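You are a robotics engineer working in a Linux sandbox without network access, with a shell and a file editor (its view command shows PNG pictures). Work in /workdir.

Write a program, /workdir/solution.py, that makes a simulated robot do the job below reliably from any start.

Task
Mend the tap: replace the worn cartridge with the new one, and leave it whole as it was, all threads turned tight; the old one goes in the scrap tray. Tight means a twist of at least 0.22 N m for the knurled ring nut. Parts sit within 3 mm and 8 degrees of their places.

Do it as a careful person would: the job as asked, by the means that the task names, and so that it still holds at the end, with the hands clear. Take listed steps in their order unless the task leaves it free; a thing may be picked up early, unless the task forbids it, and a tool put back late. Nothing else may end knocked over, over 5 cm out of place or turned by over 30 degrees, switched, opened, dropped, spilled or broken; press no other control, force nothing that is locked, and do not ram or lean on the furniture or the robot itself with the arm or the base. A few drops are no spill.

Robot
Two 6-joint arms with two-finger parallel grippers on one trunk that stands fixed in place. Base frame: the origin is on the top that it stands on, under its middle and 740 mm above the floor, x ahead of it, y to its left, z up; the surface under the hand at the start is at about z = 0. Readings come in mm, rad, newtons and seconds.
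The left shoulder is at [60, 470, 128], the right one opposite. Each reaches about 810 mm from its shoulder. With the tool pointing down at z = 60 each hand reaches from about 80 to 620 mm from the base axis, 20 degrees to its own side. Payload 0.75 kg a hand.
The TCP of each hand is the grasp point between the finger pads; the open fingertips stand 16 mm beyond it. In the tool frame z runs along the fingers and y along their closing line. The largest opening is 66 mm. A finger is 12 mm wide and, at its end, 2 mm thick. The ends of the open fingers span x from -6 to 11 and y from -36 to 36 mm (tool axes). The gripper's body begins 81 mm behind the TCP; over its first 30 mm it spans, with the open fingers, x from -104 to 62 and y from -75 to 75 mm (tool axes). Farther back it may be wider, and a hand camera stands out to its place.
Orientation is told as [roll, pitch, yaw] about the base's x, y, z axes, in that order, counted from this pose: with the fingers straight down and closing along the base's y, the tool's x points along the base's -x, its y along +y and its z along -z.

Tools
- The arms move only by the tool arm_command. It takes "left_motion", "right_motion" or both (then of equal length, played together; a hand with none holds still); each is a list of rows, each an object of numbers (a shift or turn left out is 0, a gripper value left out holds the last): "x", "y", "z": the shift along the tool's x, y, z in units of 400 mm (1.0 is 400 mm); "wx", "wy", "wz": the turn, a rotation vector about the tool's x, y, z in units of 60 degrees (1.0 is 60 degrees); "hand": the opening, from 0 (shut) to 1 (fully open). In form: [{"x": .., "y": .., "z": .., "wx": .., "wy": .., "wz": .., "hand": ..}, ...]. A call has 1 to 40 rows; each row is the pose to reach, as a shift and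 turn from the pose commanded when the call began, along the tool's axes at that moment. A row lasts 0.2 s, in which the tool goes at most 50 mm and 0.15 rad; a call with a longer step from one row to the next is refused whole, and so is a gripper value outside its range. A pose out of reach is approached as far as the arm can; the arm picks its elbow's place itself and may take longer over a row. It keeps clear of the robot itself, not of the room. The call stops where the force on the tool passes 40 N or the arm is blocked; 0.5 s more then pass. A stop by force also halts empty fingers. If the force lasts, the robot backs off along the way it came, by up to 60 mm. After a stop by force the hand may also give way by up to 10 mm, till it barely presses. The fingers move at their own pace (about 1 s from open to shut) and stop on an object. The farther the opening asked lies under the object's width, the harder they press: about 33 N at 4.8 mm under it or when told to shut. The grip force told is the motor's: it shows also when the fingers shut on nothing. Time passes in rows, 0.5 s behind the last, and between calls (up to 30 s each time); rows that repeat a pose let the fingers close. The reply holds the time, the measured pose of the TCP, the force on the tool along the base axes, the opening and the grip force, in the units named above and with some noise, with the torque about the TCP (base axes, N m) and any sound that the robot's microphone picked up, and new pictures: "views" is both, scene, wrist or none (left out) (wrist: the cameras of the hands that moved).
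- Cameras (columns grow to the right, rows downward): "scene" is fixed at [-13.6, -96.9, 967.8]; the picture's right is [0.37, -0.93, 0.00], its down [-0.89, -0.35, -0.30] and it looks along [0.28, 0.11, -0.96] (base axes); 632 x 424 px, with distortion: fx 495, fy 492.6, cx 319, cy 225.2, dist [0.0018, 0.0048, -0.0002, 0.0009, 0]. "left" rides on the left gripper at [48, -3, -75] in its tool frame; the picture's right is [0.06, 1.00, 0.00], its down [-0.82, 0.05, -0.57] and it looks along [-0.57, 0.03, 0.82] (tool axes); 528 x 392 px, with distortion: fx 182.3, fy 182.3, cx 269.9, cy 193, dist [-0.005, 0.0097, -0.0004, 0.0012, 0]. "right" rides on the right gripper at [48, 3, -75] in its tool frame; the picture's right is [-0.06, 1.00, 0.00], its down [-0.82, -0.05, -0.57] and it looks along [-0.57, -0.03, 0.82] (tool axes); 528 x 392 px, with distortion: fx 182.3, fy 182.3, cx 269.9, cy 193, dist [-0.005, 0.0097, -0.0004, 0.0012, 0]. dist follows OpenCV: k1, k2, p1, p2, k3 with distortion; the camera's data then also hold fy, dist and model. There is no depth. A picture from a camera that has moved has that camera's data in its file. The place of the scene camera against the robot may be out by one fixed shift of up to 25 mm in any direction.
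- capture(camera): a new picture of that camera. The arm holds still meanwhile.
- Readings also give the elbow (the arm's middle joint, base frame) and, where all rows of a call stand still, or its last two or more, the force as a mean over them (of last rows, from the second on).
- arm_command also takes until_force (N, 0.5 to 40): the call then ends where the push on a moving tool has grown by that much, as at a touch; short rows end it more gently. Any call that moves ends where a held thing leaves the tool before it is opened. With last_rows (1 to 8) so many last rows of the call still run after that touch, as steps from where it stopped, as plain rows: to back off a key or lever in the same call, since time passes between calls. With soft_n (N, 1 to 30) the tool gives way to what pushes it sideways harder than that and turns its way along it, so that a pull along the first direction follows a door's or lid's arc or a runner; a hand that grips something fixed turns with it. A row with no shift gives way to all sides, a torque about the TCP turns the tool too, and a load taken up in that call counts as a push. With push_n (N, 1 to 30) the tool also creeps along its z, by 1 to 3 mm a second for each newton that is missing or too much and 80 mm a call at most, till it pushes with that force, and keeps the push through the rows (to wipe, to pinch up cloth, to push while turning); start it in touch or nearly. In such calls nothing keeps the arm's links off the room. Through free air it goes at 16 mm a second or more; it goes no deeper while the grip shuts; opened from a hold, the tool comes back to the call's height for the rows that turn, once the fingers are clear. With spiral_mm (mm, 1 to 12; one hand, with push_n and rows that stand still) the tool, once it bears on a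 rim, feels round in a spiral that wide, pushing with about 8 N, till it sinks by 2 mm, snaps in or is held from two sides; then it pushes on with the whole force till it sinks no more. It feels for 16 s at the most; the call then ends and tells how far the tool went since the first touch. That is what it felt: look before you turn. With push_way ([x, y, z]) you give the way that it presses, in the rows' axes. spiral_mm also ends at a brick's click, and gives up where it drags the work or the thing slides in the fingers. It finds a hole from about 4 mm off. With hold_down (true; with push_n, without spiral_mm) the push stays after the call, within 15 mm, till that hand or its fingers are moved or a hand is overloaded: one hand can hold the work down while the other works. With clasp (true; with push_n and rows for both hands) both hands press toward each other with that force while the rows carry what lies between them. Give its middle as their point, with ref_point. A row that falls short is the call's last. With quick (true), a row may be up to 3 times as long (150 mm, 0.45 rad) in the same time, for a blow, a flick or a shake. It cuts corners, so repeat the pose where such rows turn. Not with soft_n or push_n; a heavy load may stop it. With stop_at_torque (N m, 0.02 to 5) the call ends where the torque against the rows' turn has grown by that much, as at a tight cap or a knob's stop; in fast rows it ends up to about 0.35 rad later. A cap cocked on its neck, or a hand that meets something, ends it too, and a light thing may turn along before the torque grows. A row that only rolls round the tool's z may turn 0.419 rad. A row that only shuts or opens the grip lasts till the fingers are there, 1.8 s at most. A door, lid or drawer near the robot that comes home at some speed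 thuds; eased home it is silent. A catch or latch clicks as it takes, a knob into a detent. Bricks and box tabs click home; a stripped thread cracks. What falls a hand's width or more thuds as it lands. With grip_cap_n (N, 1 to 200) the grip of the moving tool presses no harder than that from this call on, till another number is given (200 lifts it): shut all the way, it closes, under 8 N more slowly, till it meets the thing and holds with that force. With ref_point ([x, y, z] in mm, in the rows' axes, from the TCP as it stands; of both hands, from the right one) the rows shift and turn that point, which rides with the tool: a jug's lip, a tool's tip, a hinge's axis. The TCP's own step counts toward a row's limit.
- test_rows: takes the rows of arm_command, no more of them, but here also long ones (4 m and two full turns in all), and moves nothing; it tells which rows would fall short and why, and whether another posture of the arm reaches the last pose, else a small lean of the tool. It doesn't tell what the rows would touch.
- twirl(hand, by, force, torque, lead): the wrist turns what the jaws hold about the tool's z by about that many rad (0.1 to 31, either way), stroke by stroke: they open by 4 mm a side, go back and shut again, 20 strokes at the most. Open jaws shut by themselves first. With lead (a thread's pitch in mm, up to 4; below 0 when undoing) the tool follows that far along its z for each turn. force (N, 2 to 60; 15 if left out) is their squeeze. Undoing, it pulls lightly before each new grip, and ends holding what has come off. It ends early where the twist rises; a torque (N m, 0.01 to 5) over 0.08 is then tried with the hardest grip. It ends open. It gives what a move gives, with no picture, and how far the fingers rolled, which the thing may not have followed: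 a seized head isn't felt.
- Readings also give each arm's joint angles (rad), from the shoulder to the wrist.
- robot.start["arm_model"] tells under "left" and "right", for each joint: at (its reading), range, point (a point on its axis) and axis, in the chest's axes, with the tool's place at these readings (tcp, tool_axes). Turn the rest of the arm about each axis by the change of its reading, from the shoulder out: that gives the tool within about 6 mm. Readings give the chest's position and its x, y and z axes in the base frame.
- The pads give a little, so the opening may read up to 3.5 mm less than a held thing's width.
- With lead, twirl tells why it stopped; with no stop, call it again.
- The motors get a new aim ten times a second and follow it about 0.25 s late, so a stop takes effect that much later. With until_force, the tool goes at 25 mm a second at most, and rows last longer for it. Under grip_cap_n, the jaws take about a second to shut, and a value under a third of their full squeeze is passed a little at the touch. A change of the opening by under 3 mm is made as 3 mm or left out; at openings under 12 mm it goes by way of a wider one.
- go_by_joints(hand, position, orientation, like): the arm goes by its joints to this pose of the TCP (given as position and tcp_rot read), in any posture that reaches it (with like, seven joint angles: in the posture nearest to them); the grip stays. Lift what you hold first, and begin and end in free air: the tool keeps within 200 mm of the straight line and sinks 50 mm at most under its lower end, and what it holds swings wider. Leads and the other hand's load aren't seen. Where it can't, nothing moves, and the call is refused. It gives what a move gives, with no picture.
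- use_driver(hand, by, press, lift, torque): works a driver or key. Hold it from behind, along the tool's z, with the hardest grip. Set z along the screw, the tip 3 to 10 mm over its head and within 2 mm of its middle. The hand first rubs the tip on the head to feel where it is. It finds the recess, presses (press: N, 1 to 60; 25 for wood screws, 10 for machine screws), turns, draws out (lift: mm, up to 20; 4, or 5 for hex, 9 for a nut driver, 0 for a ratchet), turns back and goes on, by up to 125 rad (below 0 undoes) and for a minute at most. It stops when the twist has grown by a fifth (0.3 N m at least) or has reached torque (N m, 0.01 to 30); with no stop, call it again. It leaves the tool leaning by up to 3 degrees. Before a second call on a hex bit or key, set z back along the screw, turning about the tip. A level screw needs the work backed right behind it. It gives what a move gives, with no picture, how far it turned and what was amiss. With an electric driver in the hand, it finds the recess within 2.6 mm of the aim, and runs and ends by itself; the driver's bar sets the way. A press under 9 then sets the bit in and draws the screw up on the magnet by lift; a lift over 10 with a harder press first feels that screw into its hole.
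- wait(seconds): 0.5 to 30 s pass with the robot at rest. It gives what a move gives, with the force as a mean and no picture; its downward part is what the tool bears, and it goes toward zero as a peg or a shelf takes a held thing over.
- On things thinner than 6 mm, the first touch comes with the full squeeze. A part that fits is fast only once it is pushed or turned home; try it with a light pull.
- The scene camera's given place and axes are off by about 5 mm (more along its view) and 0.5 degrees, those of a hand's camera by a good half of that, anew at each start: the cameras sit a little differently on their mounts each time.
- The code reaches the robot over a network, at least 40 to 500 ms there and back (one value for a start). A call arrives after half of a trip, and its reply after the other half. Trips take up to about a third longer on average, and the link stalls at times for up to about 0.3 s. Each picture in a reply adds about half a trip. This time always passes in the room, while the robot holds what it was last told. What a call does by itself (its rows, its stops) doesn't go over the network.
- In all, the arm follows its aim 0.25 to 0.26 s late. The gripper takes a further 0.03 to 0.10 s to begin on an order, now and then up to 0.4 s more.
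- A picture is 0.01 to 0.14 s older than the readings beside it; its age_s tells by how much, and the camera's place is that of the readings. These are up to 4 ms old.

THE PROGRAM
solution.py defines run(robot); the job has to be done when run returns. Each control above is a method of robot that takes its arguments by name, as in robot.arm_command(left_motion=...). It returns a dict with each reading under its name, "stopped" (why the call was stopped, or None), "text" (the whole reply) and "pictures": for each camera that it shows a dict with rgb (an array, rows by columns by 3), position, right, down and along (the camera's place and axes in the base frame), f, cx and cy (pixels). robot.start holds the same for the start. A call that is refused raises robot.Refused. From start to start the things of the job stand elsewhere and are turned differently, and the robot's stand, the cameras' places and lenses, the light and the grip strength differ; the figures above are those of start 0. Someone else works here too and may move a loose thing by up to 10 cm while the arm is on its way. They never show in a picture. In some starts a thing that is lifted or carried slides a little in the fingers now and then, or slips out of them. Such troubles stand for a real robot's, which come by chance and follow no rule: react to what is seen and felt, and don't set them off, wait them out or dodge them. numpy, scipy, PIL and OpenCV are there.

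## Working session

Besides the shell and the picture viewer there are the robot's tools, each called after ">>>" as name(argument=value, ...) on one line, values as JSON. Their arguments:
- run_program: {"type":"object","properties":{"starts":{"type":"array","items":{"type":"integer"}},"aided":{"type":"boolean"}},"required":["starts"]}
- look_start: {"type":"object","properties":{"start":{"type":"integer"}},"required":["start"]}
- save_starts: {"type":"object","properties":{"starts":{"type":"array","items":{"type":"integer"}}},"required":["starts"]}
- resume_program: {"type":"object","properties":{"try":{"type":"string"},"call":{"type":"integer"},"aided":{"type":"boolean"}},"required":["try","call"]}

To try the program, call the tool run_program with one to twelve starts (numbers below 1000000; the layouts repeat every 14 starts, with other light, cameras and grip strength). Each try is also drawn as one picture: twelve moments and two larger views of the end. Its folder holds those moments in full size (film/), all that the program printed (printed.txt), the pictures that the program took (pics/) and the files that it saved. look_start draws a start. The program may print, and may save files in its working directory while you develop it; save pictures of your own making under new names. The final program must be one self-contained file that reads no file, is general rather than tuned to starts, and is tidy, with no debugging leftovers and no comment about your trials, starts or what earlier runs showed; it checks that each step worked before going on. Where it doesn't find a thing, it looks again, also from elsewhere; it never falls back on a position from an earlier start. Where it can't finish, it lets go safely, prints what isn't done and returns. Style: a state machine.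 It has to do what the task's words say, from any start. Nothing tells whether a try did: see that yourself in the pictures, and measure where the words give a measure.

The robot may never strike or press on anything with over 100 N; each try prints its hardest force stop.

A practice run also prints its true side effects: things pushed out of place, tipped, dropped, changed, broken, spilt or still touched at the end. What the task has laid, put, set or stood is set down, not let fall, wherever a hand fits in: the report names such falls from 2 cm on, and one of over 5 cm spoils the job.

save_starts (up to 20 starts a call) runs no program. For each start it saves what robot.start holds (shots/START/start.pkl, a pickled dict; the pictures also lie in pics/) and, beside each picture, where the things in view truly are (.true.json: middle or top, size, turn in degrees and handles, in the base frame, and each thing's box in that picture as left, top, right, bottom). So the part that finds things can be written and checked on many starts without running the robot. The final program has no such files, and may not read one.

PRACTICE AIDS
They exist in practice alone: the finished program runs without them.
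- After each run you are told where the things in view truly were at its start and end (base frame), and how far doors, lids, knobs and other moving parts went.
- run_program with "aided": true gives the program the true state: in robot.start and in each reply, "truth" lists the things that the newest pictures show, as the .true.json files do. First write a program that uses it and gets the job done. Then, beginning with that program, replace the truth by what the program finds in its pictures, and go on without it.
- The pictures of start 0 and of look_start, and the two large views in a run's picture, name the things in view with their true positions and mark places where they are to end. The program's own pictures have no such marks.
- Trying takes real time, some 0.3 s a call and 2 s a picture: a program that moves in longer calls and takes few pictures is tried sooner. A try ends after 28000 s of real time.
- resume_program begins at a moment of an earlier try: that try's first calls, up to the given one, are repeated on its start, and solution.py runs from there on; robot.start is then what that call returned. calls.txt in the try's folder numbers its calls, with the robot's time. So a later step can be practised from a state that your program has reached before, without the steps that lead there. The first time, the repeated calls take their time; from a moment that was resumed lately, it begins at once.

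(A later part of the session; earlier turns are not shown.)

>>> run_program(starts=[4,3], aided=true)

```text
start 4: the program ran to its end; ended at 1406 s after 563 calls; force stops 0; side effects: none; picture: runs/030_start4/film.png
truly, at the start (base frame, mm): new cartridge middle [277.0, -227.0, 31.0], turned -170.0 degrees; chrome shroud middle [215.0, -50.0, 99.0], turned -90.0 degrees; tap lever middle [215.0, -82.0, 137.0], turned -90.0 degrees; scrap tray top [225.0, -400.0, 4.0], turned -90.0 degrees; scrap tray middle [225.0, -400.0, 15.0], turned -90.0 degrees
truly, at the end (base frame, mm): new cartridge middle [215.0, -49.0, 109.0], turned 156.0 degrees; knurled ring nut middle [215.0, -50.0, 100.0], turned -12.0 degrees; chrome shroud middle [-14.0, 115.0, 29.0], turned 39.0 degrees; tap lever middle [159.0, -257.0, 13.0], turned -63.0 degrees; worn cartridge middle [224.0, -401.0, 35.0], turned -22.0 degrees; scrap tray top [225.0, -400.0, 4.0], turned -90.0 degrees; scrap tray middle [225.0, -400.0, 15.0], turned -90.0 degrees
Dropped lever off 5 lean 2
Setback: the lever is not where it was
Dropped shroud off 2 lean 2
Dropped ring nut off 1 lean 1
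Dropped worn cartridge off 13 lean 3
Dropped new cartridge off 11 lean 5
Dropped ring nut off 13 lean 4
Dropped shroud off 12 lean 0
Setback: the shroud is not where it was
Setback: there is no free way for the hand
Setback: the shroud is not where it was
Setback: there is no free way for the hand
Setback: there is no free way for the hand
Setback: there is no free way for the hand
Setback: there is no free way for the hand
Setback: there is no free way for the hand
Setback: there is no free way for the hand
Not done: these are not in their places: shroud, lever.
cpu 235

start 3: the program ran to its end; ended at 718 s after 301 calls; force stops 0; side effects: mixer worn was dropped, not set down; picture: runs/030_start3/film.png
truly, at the start (base frame, mm): new cartridge middle [107.0, 11.0, 31.0], turned -174.0 degrees; chrome shroud middle [215.0, 50.0, 99.0], turned -90.0 degrees; tap lever middle [215.0, 18.0, 137.0], turned -90.0 degrees; scrap tray top [264.0, -124.0, 4.0], turned 57.0 degrees; scrap tray middle [264.0, -124.0, 15.0], turned 57.0 degrees; mixer tap leaflet middle [584.0, -137.0, 133.0], turned -100.0 degrees
truly, at the end (base frame, mm): new cartridge middle [107.0, 11.0, 31.0], turned -174.0 degrees; knurled ring nut middle [132.0, 172.0, 14.0], turned 57.0 degrees; chrome shroud middle [359.0, 95.0, 21.0], turned -105.0 degrees; tap lever middle [342.0, -33.0, 13.0], turned -58.0 degrees; worn cartridge middle [187.0, 427.0, 18.0], turned -169.0 degrees; scrap tray top [264.0, -124.0, 4.0], turned 57.0 degrees; scrap tray middle [264.0, -124.0, 15.0], turned 57.0 degrees
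Dropped lever off 7 lean 4
Setback: the lever is not where it was
Dropped shroud off 6 lean 12
Setback: the ring nut slipped in the fingers
Dropped ring nut off 11 lean 10
Dropped worn cartridge off 6 lean 12
Setback: there is no room for the worn cartridge
Setback: there is no room for the worn cartridge
Setback: there is no room for the worn cartridge
Setback: the worn cartridge slipped in the fingers
Setback: the worn cartridge is not where it was
Setback: no hand can get at the worn cartridge
Setback: no hand can get at the worn cartridge
Setback: no hand can get at the worn cartridge
Setback: no hand can get at the worn cartridge
Setback: no hand can get at the worn cartridge
Not done: these are not in their places: worn cartridge, new cartridge, ring nut, shroud, lever.
cpu 160
```

```bash
cd /workdir && wc -l src/*.py && cat build.sh && ls
```

```text
   182 src/a_geom.py
   219 src/b_edges.py
   123 src/c_shapes.py
   318 src/d_sight.py
   305 src/e_arm.py
   312 src/f_bench.py
   657 src/g_job.py
  2116 total
#!/bin/bash
# build.sh [final | SNAP [patch.py]]
cd /workdir
if [ "$1" = final ]; then cat src/*.py > solution.py; else cat src/*.py tail.py > solution.py; fi
if [ -n "$1" -a "$1" != final ]; then echo "_SNAP='$1'" >> solution.py; fi
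if [ -n "$2" ]; then cat $2 >> solution.py; fi
python3 -m py_compile solution.py
__pycache__
an1.py
an2.py
an3.py
an4.py
ba0.py
ba1.pkl
ba1.py
ba2.py
ba3.py
ba4.py
build.sh
cal_all.pkl
ch.sh
chaos.py
data
dev.py
drop.py
e1.py
e2.py
e3.py
e4.py
e5.py
e6.py
e7.py
e8.py
e9.py
ed.py
ev.sh
fd.sh
fing.py
harvest.py
jid.py
jid2.py
jid3.py
lib.py
lint.py
mk.sh
mont.py
old_g_job.py.txt
p.py
pic.py
pics
redo.py
replay.py
runs
shots
snap.py
snaps
solution.py
src
src_025
src_027
st.sh
start0
t1.py
t10.py
t11.py
t12.py
t13.py
t14.py
t15.py
t16.py
t17.py
t18.py
t19.py
t2.py
t3.py
t4.py
t5.py
t6.py
t7.py
t8.py
t9.py
tail.py
tl.sh
v
zoom.py
```

```bash
cd /workdir && cat src/g_job.py
```

```text
# ---------------------------------------------------------------- the worker

class Worker:
    """The moves and looks that the steps of the job are made of.  main is the arm that works at the tap."""

    def __init__(self, robot):
        self.link = Link(robot)
        self.arms = [Arm(self.link, side) for side in ("left", "right")]
        self.bench = Bench(self.arms)
        self.arm = self.main = None
        self.sightings, self.scene_shift, self.tap_yaw = [], np.zeros(3), 0.0
        self.fallen = set()

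    def travel(self, goal):
        self.arm.go(*self.bench.route(self.arm, goal), pace=30 if self.arm.part else 45)

    def stand_aside(self, arm):
        side = np.sign(arm.chain.shoulder[1])
        goal = hand_down((220, 330 * side, 300), -side * np.pi / 2)
        if norm(gap_between(arm.tool, goal)[:3]) > 30:
            arm.go(*(self.bench.route(arm, goal) if self.bench.tap is not None else [goal]))

    def use(self, arm):
        if self.arm not in (None, arm):
            self.stand_aside(self.arm)
        self.arm = arm

    def measure(self, arm, tools):
        """Looks at the tap from some poses, and fits the arms' errors and the tap's place to all that has been seen."""
        bench = self.bench
        self.use(arm)
        for tool in tools:
            self.travel(tool)
            view, pieces = arm.look(), tap_pieces(bench.stack)
            fit = fit_tap(view, bench.stack, bench.tap)
            fit = fit and view.fit(pieces, fit.pose, view.tool, [3, 3, 3, 1, 1, 1.5])
            if fit and fit.share() > 0.6:
                self.sightings.append((view, fit))
                bench.tap = calibrate(self.arms, bench.tap, self.sightings)

    def scene_view(self):
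        picture = Picture(self.link.call("capture", camera="scene")["pictures"]["scene"])
        view = View(picture, pose(self.scene_shift) @ picture.place)
        view.screens = self.bench.things()
        return view

    def look(self):
        view = self.arm.look(self.bench.things())
        self.bench.review(view)
        return view

    def views_over(self, point, heights, backs):
        """Views of a point of the table from several sides."""
        point = point * [1, 1, 0]
        for arm in sorted(self.arms, key=lambda each: each.chain.distance(point) - 120 * (each is self.arm)):
            tools = self.bench.viewpoints(arm, point, heights, backs) if arm.chain.reaches(point, 100) else []
            if tools:
                self.use(arm)
                for tool in tools:
                    self.travel(tool)
                    yield self.look()
                return

    def views_round(self, place):
        """Views of the table from more and more places, beginning near a point."""
        yield from self.views_over(place, [215], [0, 50])
        for arm in self.arms:
            self.stand_aside(arm)
        yield self.scene_view()
        for point in sorted(grid([330, 150], [-280, -90, 90, 280], [0.0]), key=lambda each: norm(each - place)):
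            yield from self.views_over(point, [215], [0, 50])

    def sight_tap(self, view, stack):
        """Corrects the tap's pose by a view from close by."""
        fit = fit_tap(view, stack, self.bench.tap)
        if fit:
            self.bench.tap = fit.pose

    def view_top(self):
        """Looks at the tap from above; gives the fit of its topmost part, or None if that isn't there."""
        bench, part = self.bench, self.bench.stack[-1]
        self.use(self.main)
        if part in self.fallen:
            return self.inspect_top()
        self.travel(hand_on(bench.tap, bench.top() + 36, self.tap_yaw))
        view = self.look()
        self.sight_tap(view, bench.stack[:-1])
        fit = find_on_tap([view], part, bench.seat(part))
        if fit.score < (0.1 if part.speckled else 0.5):
            return self.inspect_top()
        if abs(fit.rise) < 2:
            self.sight_tap(view, bench.stack)
            fit = find_on_tap([view], part, bench.seat(part))
        return fit

    def inspect_top(self):
        """The same from several sides, for a part that may hang on the tap anyhow."""
        bench, part, sights = self.bench, self.bench.stack[-1], []
        top = carry(bench.tap, bench.top() * UP)
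        sides = sorted(bench.viewpoints(self.arm, top, [52], [60, 30]), key=self.arm.chain.roll_of)
        for tool in sides + [hand_on(bench.tap, bench.top() + 52, self.tap_yaw)]:
            self.travel(tool)
            view = self.look()
            self.sight_tap(view, bench.stack[:-1])
            sights.append((view, bench.tap))
        for view, tap in sights:
            view.place, view.tool = (bench.tap @ inverse(tap) @ frame for frame in (view.place, view.tool))
            view.screens = bench.things()
        fit = find_on_tap([view for view, _ in sights[::-1]], part, bench.seat(part))
        return fit if fit.score > (0.25 if part.speckled else 0.4) else None

    def take_hold(self, part, frame, tool):
        """Brings the open hand round a part, along its fingers, and grips it."""
        arm = self.arm
        clear = backed(tool, 22 - carry(inverse(tool) @ frame, part.shell)[:, 2].min())
        arm.go(clear, pace=20)
        arm.settle(clear, side=2.5, height=5, lean=2, tries=2)
        arm.go(backed(tool, 7), pace=20)
        arm.settle(tool)
        arm.close_on(part, frame)
        self.fallen.discard(part)

    def grip_top(self, part, fit):
        """Grips the topmost part of the tap where it has just been seen."""
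        tool = self.bench.any_grip(self.arm, part, fit.pose) if fit.crooked else hand_on(fit.pose, part.grip, self.tap_yaw, 1.5)
        if tool is None:
            raise Trouble(f"no hand can get at the {part.name}")
        if fit.crooked:
            self.travel(backed(tool, 55))
        self.take_hold(part, fit.pose, tool)

    def let_go(self):
        """Opens the fingers and draws the hand back off the part."""
        arm = self.arm
        clear = 30 - carry(arm.grasp, arm.part.shell)[:, 2].min()
        arm.open(min(OPEN, arm.width + 18))
        arm.go(backed(arm.tool, clear), pace=20)
        arm.open()

    def on_tap(self):
        """The position of the foot of the part in the hand, in the tap's axes."""
        return carry(inverse(self.bench.tap), self.arm.load[:3, 3])

    def slide_to(self, height, aim=(0, 0, 0)):
        """Moves the part in the hand along the tap's axis, or at aim from it, till its foot is at a height."""
        arm, way = self.arm, np.sign(height - self.on_tap()[2])
        for _ in range(20):
            now = self.on_tap()[2]
            if (now - height) * way > -3:
                return
            goal = level_with(arm.load, self.bench.tap @ pose(aim + (now + np.clip(height - now, -10, 10)) * UP))
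            arm.step(gap_between(arm.tool, goal @ inverse(arm.grasp)), pace=4)
        raise Trouble(f"the {arm.part.name} does not slide along the tap")

    def lower_on(self, aim):
        """Lowers the part in the hand, with its foot at aim from the tap's axis, till it is stopped; gives its foot's
        height.  Short steps one way keep the joints sliding, and press only lightly on a rim."""
        arm, part, stalls = self.arm, self.arm.part, 0
        self.slide_to(part.entry + 12, aim)
        self.sight_tap(self.look(), self.bench.stack)
        for _ in range(30):
            now, tap = self.on_tap(), self.bench.tap
            if stalls > 2 or now[2] < part.seat + 1.5:
                break
            guided = now[2] < part.entry - 4
            stride = min(6, now[2] - part.seat) if guided else 2.5
            goal = tap @ pose(now + np.clip(aim - now, -3, 3) * [1, 1, 0] * (not guided) - stride * UP)
            goal = level_with(arm.load, goal) if lean_of(inverse(tap) @ arm.load) > 0.9 * DEG else pose(goal[:3, 3], arm.load[:3, :3])
            arm.step(gap_between(arm.tool, goal @ inverse(arm.grasp)))
            stalls = stalls + 1 if now[2] - self.on_tap()[2] < 0.3 * stride else 0
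        return self.on_tap()[2]

    def set_down(self, spot):
        """Lowers the part in the hand onto a spot till it is felt to touch, and lets go."""
        arm, part, tool = self.arm, self.arm.part, self.bench.placing(self.arm, spot, room=6.0)
        if tool is None:
            raise Trouble(f"there is no room for the {part.name}")
        self.travel(pose(14 * UP) @ tool)
        arm.settle(pose(9 * UP) @ tool, side=4, height=4, lean=1.5, tries=2)
        for _ in range(5):
            before = arm.tool[2, 3] - tool[2, 3]
            touched = arm.shift(-(max(before, 0) + 9) * UP, pace=3, until_force=5)
            height = arm.tool[2, 3] - tool[2, 3]
            if touched and (height < 2.5 or before - height < 0.7 and height < 15):
                break
        else:
            raise Trouble(f"the {part.name} did not come down on the table")
        frame = pose(-height * UP) @ arm.load
        self.bench.loose[part] = level_with(frame, upright(np.r_[frame[:2, 3], spot[2]])) if frame[2, 2] > 0.9 else frame
        self.let_go()

    def grip_nut(self, frame, roll):
        """Grips the ring nut on the tap, anew if it is in the hand, with the wrist rolled so far."""
        arm, nut = self.arm, self.bench.nut
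        yaw = arm.chain.bearing(frame) + roll
        if not arm.part:
            self.travel(hand_on(self.bench.tap, self.bench.top() + 30, yaw))
            return self.take_hold(nut, frame, hand_on(frame, nut.grip, yaw))
        arm.open()
        arm.roll(arm.chain.roll_of(arm.tool) - roll)
        arm.settle(hand_on(frame, nut.grip, yaw))
        arm.close_on(nut, frame)

    def lifts(self):
        """Tries with a light pull whether the nut in the hand is off its thread; leaves it lifted if it is."""
        arm, low = self.arm, self.arm.tool[2, 3]
        for _ in range(3):
            arm.shift(6 * self.bench.tap[:3, 2], pace=3)
            if arm.tool[2, 3] - low > 5:
                return True
            if arm.value("contact_force")[2] < -12:
                break
        arm.shift((low - arm.tool[2, 3] - 2) * UP, pace=3)
        return False

    def turn_tight(self, last):
        """Turns the nut in the hand on till the wrist's roll is last; tells whether it got tight before that."""
        arm = self.arm
        for _ in range(8):
            left = arm.chain.roll_of(arm.tool) - last
            if left < 0.15:
                break
            if arm.roll(left, pace=0.07, stop_at_torque=0.15):
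                twists = []
                while len(twists) < (20 if max(twists, default=0) > TWIST / 2 else 12):
                    arm.send([(0, 0, 0, 0, 0, 0.015)] * 4)
                    twists.append(arm.value("wrist_torque")[2])
                    if twists[-1] > TWIST or max(twists) > max(LEAST_TWIST, twists[-1] + 0.06):
                        break
                if max(twists) > LEAST_TWIST:
                    print(f"    the ring nut took a twist of {max(twists):.2f} N m")
                    return True
        return False


# ---------------------------------------------------------------- the job

class Job(Worker):
    """The state machine.  Each state is a method that returns the next one."""

    def __init__(self, robot):
        super().__init__(robot)
        self.part, self.done, self.last_place = None, set(), np.array([250.0, 0, 0])
        self.pushes, self.duds = Counter(), []

    def run(self):
        state, setbacks = self.survey, Counter()
        for _ in range(150):
            print(f"{self.link.readings['t']:6.0f} s  {state.__name__} {self.part.name if self.part else ''}")
            try:
                state = state()
            except (Trouble, self.link.robot.Refused) as trouble:
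                print(f"Setback: {trouble}")
                setbacks[state.__name__, self.part] += 1
                state = None if max(setbacks.values()) > 4 else self.doubt if isinstance(trouble, Miss) else self.recover
            if state is None:
                break
        self.withdraw()

    def survey(self):
        """Finds the tap, and measures the errors of the arms on it."""
        bench = self.bench
        for arm in self.arms:
            self.stand_aside(arm)
        scene, wrists = self.scene_view(), [arm.look() for arm in self.arms]
        afar = [(view, fit) for view in wrists for fit in [fit_tap_afresh(view, bench.stack)] if fit]
        for lead in [fit.pose for _, fit in afar] + [box for _, box in find_boxes(scene, 120, 100, 8, SLATE, 4)]:
            foot = lead[:3, 3] * [1, 1, 0]
            arm = min(self.arms, key=lambda each: each.chain.distance(foot))
            if not arm.chain.reaches(foot, 230) or norm(foot) < 100:
                continue
            self.use(arm)
            across = min((heading(lead[:3, 0]) + side * np.pi / 2 for side in (-1, 1)),
                         key=lambda yaw: abs(arm.chain.roll_of(hand_down(foot, yaw))))
            arm.go(hand_down(foot + min(260, arm.chain.ceiling(foot)) * UP, across))
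            view = arm.look()
            fit = fit_tap_afresh(view, bench.stack)
            if fit:
                break
        else:
            raise Trouble("the tap is not found")
        self.sightings = [(view, fit)]
        bench.tap = calibrate(self.arms, fit.pose, self.sightings)
        self.sightings += [(far, seen) for far, seen in afar if apart(seen.pose, fit.pose) < 80]
        self.tap_yaw, bearing = bench.view_yaw(arm), arm.chain.bearing(bench.tap)
        rolls = sorted(np.clip([-1.8, 0, 1.8], *bench.stroke(arm)), key=lambda roll: -abs(wrap(self.tap_yaw - bearing) - roll))
        self.measure(arm, [hand_on(bench.tap, 215, yaw) for yaw in (bearing + rolls[0], bearing + rolls[1], self.tap_yaw)])
        other = next(each for each in self.arms if each is not arm)
        bearing = other.chain.bearing(bench.tap)
        while not other.chain.reaches(foot, 225):
            foot = foot - 20 * along(bearing)
        self.measure(other, [hand_down(foot + 215 * UP, bearing + roll) for roll in (-0.7, 0.7)])
        for view in wrists:
            view.tool = view.reading @ view.arm.error(view.joints, view.arm.offsets)
            view.place = view.tool @ view.arm.camera(view.arm.camera_tilt)
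        frames = shifted(bench.tap, grid(steps(42, 2), steps(42, 2), [0.0]))
        self.scene_shift = bench.tap[:3, 3] - scene.best_of(tap_pieces(bench.stack), bench.tap, frames, 1.5)[:3, 3]
        scene.place = pose(self.scene_shift) @ scene.place
        self.main, bench.views = arm, wrists + [scene]
        return self.take_stock

    def take_stock(self):
        """Notes where the other things are, and how the lever stands."""
        bench = self.bench
        for view in bench.views:
            view.screens = bench.things()
        bench.note_leaflet(find_leaflet(bench.views[-1]))
        fits = [fit for fit in (bench.find([view], bench.new, self.last_place, 400, 0.3) for view in bench.views) if fit]
        if fits:
            bench.loose[bench.new] = upright(max(fits, key=lambda fit: fit.score).pose[:3, 3] * [1, 1, 0])
< truncated lines 313-333 >
... (self.done | {self.part}) - {bench.worn}:
            self.part = bench.stack[-1]
            return self.unscrew if self.part is bench.nut else self.take_off
        if self.part in bench.stack:
            return self.tighten if self.part is bench.nut else self.check_seat
        if self.part is bench.worn and bench.in_tray(bench.loose[self.part][:3, 3]):
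            return self.check_tray
        return self.fetch

    def deliver(self):
        """Decides where the part in the hand goes."""
        bench, arm = self.bench, self.arm
        if self.part is bench.worn:
            return self.scrap if bench.tray is not None and arm.chain.reaches(bench.tray[:3, 3], 120) else self.park
        due = self.part is next(part for part in bench.parts if part not in self.done)
        return self.put_on if due and arm is self.main and bench.can_mount(arm, self.tap_yaw) else self.park

    def strike_off(self):
        """Forgets the place where the present part was thought to be."""
        bench = self.bench
        if self.part in bench.stack:
            bench.stack.remove(self.part)
        self.last_place = carry(bench.loose.pop(self.part, bench.tap), self.part.middle)

    def missing(self):
        self.strike_off()
        raise Trouble(f"the {self.part.name} is not where it was")

    def doubt(self):
        """After a grip that has failed, has the part looked at more closely; what fails again was not the part."""
        if self.part in self.fallen or self.part in self.bench.loose:
            self.strike_off()
            self.duds += [self.last_place] * (self.part in self.fallen and self.arm.gap < 4)
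        self.fallen.add(self.part)
        return self.recover

    def take_off(self):
        """Grips the topmost part of the tap."""
        fit = self.view_top()
        if fit is None:
            return self.missing
        self.grip_top(self.part, fit)
        return self.lift_off

    def unscrew(self):
        """Turns the ring nut off stroke by stroke, with a light pull after each."""
        bench, fit = self.bench, self.view_top()
        if fit is None:
            return self.missing
        if fit.rise > 3 or fit.crooked:
            self.grip_top(bench.nut, fit)
            if self.lifts():
                return self.lift_off
        low, high = bench.stroke(self.arm)
        for turned in np.arange(0, 40, high - low):
            rise = min(fit.rise + PITCH * turned / (2 * np.pi), max(fit.rise, 6))
            self.grip_nut(level_with(fit.pose, bench.seat(bench.nut, rise)), low)
            self.arm.roll(low - high)
            if self.lifts():
                return self.lift_off
        raise Trouble("the ring nut does not come off")

    def lift_off(self):
        """Draws the part in the hand up off the tap."""
        bench, arm = self.bench, self.arm
        bench.stack.remove(self.part)
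        if arm.load[2, 2] > np.cos(7 * DEG):
            self.slide_to(bench.top() + 12)
        else:
            arm.go(pose((bench.top() + 12 - carry(arm.load, self.part.shell)[:, 2].min()) * UP) @ arm.tool, pace=5)
            self.look()
        return self.deliver

    def arm_onward(self):
        """The arm that brings the present part to its end."""
        if self.part is self.bench.worn and self.bench.tray is not None:
            return min(self.arms, key=lambda arm: arm.chain.distance(self.bench.tray[:3, 3]))
        return self.main

    def park(self):
        """Stands the part in the hand on a bare spot from where it can be taken on."""
        bench, arm, onward = self.bench, self.arm, self.arm_onward()
        for spot in bench.free_spots([arm, onward], arm.load[:3, 3]):
            tool = bench.placing(arm, spot)
            if tool is not None and bench.grip(onward, self.part, upright(spot, heading((tool @ arm.grasp)[:3, 0]))) is not None:
                with suppress(Trouble):
                    way = bench.route(arm, pose(30 * UP) @ tool)
                    break
        else:
            raise Trouble(f"there is no room for the {self.part.name}")
        arm.go(*way, pace=30)
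        self.look()
        self.set_down(spot)
        return self.choose

    def fetch(self):
        """Picks a part up from the table, once a close look has shown it where it was expected."""
        bench, part = self.bench, self.part
        arms = sorted(self.arms, key=lambda arm: arm is not self.arm_onward())
        for _ in range(5):
            frame = bench.loose[part]
            arm = next((arm for arm in arms if bench.any_grip(arm, part, frame) is not None), None)
            if arm is None:
                raise Trouble(f"no hand can get at the {part.name}")
            self.use(arm)
            planned = bench.any_grip(arm, part, frame)
            self.travel(backed(planned, 62))
            view = self.look()
            fit = find_again(view, part, bench.loose[part])
            if fit.score < 0.45:
                fit = bench.find([view], part, frame[:3, 3], 130)
            if fit is None:
                return self.missing
            frame = bench.loose[part] = level_with(fit.pose, upright(fit.pose[:3, 3])) if fit.pose[2, 2] > 0.99 else fit.pose
            tool = bench.any_grip(arm, part, frame)
            if tool is not None and apart(tool, planned) < 14:
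                self.take_hold(part, frame, tool)
                del bench.loose[part]
                arm.go(pose(20 * UP) @ arm.tool, pace=12)
                self.look()
                return self.deliver
        raise Trouble(f"the {part.name} is not seen clearly")

    def scrap(self):
        """Stands the worn cartridge in the middle of the tray."""
        bench, arm = self.bench, self.arm
        for _ in range(4):
            spot = np.r_[bench.tray[:2, 3], 4]
            tool = bench.placing(arm, spot)
            if tool is None:
                return self.park
            self.travel(pose(42 * UP) @ tool)
            bench.tray = find_tray(self.look())
            if bench.tray is None:
                return self.park
            if norm(bench.tray[:2, 3] - spot[:2]) < 25:
                self.set_down(np.r_[bench.tray[:2, 3], 4])
                return self.choose
        raise Trouble("the tray is not seen clearly")

    def check_tray(self):
        """Makes sure by sight that the worn cartridge is in the tray."""
        bench, place = self.bench, self.bench.loose[self.part][:3, 3]
        for view in chain([self.look()], islice(self.views_round(place), 3)):
            fit, tray = bench.find([view], self.part, place, 130, 0.4, True), find_tray(view)
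            if fit and tray is not None:
                bench.loose[self.part], bench.tray = fit.pose, tray
                if bench.in_tray(carry(fit.pose, self.part.middle)):
                    self.done.add(self.part)
                return self.choose
        return self.missing

    def put_on(self):
        """Puts the part in the hand on the tap: the nut is started on its thread, the others are pushed home."""
        bench, arm, part, yaw = self.bench, self.arm, self.part, self.tap_yaw
        self.travel(bench.mounting(arm, bench.top() + 20, yaw))
        self.sight_tap(self.look(), bench.stack)
        if not bench.can_mount(arm, yaw):
            return self.park
        if part is bench.nut:
            low, high = bench.stroke(arm)
            yaw = arm.chain.bearing(bench.tap) + high
            self.travel(bench.mounting(arm, bench.top() + 20, yaw))
        arm.settle(bench.mounting(arm, bench.top() + 15, yaw), side=2, height=4, lean=0.8, tries=3)
        self.link.snapped = False
        if part is bench.nut:
            self.lower_on(np.zeros(3))
            arm.roll(high - low, push_n=5)
        elif any(self.lower_on(aim) < part.entry - 3.5 for aim in np.r_[np.zeros((1, 3)), spots(2.2, 0, 6)]):
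            arm.press(FIRM_PUSH, -bench.tap[:3, 2], self.on_tap()[2] - part.seat + 4)
        else:
            self.slide_to(bench.top() + 12)
            raise Trouble(f"the {part.name} does not go on")
        bench.stack.append(part)
        self.let_go()
        return self.choose

    def check_seat(self):
        """Makes sure by sight, and by its snap if it has one, that the topmost part is home."""
        bench, part, fit = self.bench, self.part, self.view_top()
        if fit is None:
            return self.missing
        askew = abs(gap_between(bench.seat(part), fit.pose)[5]) * part.has_handle
        print(f"    it sits {fit.rise:.1f} mm over its seat{' and has snapped in' * self.link.snapped}")
        if fit.rise > 14 or fit.crooked or askew > 4.5 * DEG:
            return self.take_off
        sure = self.link.snapped or self.pushes[part] > 1
        if fit.rise < (2.7 if sure else 1.2) and (sure or part is bench.new):
            self.done.add(part)
            self.link.snapped = False
            return self.choose
        return self.push_home if self.pushes[part] < 2 else self.take_off

    def push_home(self):
        """Presses on the topmost part with the fingertips."""
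        bench, arm, part = self.bench, self.arm, self.part
        self.pushes[part] += 1
        self.link.snapped = False
        fit = self.view_top()
        if fit is None:
            return self.missing
        tool = hand_on(bench.seat(part, max(fit.rise, 0)), part.ledge + 16, self.tap_yaw, 2.5)
        arm.go(backed(tool, 12), pace=20)
        arm.settle(backed(tool, 8), side=1.2, height=3)
        arm.open(38 if part is bench.shroud else 0)
        arm.press(FIRM_PUSH + 1.5 * self.pushes[part], -bench.tap[:3, 2], 15 + fit.rise)
        arm.go(backed(arm.tool, 6), pace=10)
        arm.open()
        return self.check_seat

    def tighten(self):
        """Turns the ring nut on stroke by stroke till it is tight, and makes sure by sight that it is down."""
        bench, fit = self.bench, self.view_top()
        if fit is None:
            return self.missing
        if fit.rise > 12.5 or fit.crooked:
            return self.unscrew
        low, high = bench.stroke(self.arm)
        for turned in np.arange(0, 2 * np.pi * (max(fit.rise, 0) / PITCH + 1.5), high - low):
            rise = max(fit.rise - PITCH * turned / (2 * np.pi), 0)
            self.grip_nut(level_with(fit.pose, bench.seat(bench.nut, rise)), high)
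            if fit.rise > 5 and not turned:
                self.arm.roll(high - low, push_n=5)
            elif self.turn_tight(low):
                break
        else:
            raise Trouble("the ring nut does not get tight")
        self.let_go()
        fit = self.view_top()
        if fit and fit.rise > 1.8:
            print(f"Setback: the ring nut has jammed {fit.rise:.1f} mm over its seat")
            return self.unscrew
        self.done.add(bench.nut)
        return self.choose

    def recover(self):
        """Gets the hand free after a setback, and finds out what has become of the part."""
        bench, arm, part = self.bench, self.arm, self.arm and self.arm.part
        if self.main is None:
            return self.survey
        if part is None:
            arm.open()
            arm.go(backed(arm.tool, 30), pace=15)
            return self.choose
        self.last_place = carry(arm.load, part.middle)
        bench.loose.pop(part, None)
        if arm.gap < 4:
            self.fallen.add(part)
            bench.stack += [part] * (part not in bench.stack and norm(self.on_tap()[:2]) < 130)
            arm.part = None
            arm.go(backed(arm.tool, 30), pace=15)
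            arm.open()
            return self.choose
        if norm(self.on_tap()[:2]) < 25 and self.on_tap()[2] < bench.top() + 3:
            bench.stack += [part] * (part not in bench.stack)
            self.fallen.add(part)
            self.let_go()
            return self.choose
        sunk = arm.gap < arm.width - 7
        arm.width, arm.grasp = arm.gap, pose(24 * sunk * UP) @ arm.grasp
        arm.go(pose(20 * UP) @ arm.tool, pace=12)
        self.look()
        return self.park if sunk else self.deliver

    def leads(self, tried):
        """Places where the lost part may lie, each with the score that is enough to believe it: first where the
        table has changed since the start, then what looks like the part in more and more views."""
        bench, part = self.bench, self.part
        for arm in self.arms:
            self.stand_aside(arm)
        places = changed_places(bench.views[2], self.scene_view(), bench.cells_for(part, self.last_place, 600, tried))
        for number, place in enumerate(places, 1):
            yield place, 0.3 if number == len(places) else 0.5
        for view in self.views_round(self.last_place):
            lead = bench.find([view], part, self.last_place, 450, 0.3, True, tried)
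            if lead:
                yield carry(lead.pose, part.middle), 0.45

    def search(self):
        """Looks for a part whose place is not known, and makes sure of each lead from close by."""
        bench, part, tried, fits = self.bench, self.part, list(self.duds), []
        self.fallen.add(part)
        for place, enough in self.leads(tried):
            bench.loose[part] = upright(place * [1, 1, 0])
            close = list(self.views_over(place, [100, 135, 170], [20, 60, -20]))
            del bench.loose[part]
            tried.append(place)
            fits += filter(None, [close and bench.find(close, part, place, 50, 0.25, True)])
            if fits and best(fits).score > enough:
                break
        if not fits:
            bench.stack.append(part)
            self.duds.clear()
            raise Trouble(f"the {part.name} is not found on the table")
        bench.loose[part] = best(fits).pose
        return self.choose

    def search_tray(self):
        for view in self.views_round(self.arm.tool[:3, 3]):
            self.bench.tray = find_tray(view)
            if self.bench.tray is not None:
                return self.choose
        raise Trouble("the tray is not found")

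    def withdraw(self):
        """Puts down what is still in the hand, takes the hand out of the way and says how the job stands."""
        arm, failures = self.arm, (Trouble, self.link.robot.Refused)
        if arm and arm.part and arm.part not in self.bench.stack:
            with suppress(*failures):
                self.part = arm.part
                self.park()
        if arm and arm.part and arm.part not in self.bench.stack:
            with suppress(*failures):
                arm.shift(-carry(arm.load, arm.part.shell)[:, 2].min() * UP, pace=5, until_force=10)
        if arm:
            with suppress(*failures):
                arm.open()
                arm.go(backed(arm.tool, 30), pace=15)
                self.stand_aside(arm)
        undone = [part.name for part in self.bench.parts if part not in self.done]
        print(f"Not done: these are not in their places: {', '.join(undone)}." if undone else "The tap is mended.")


def run(robot):
    Job(robot).run()
```

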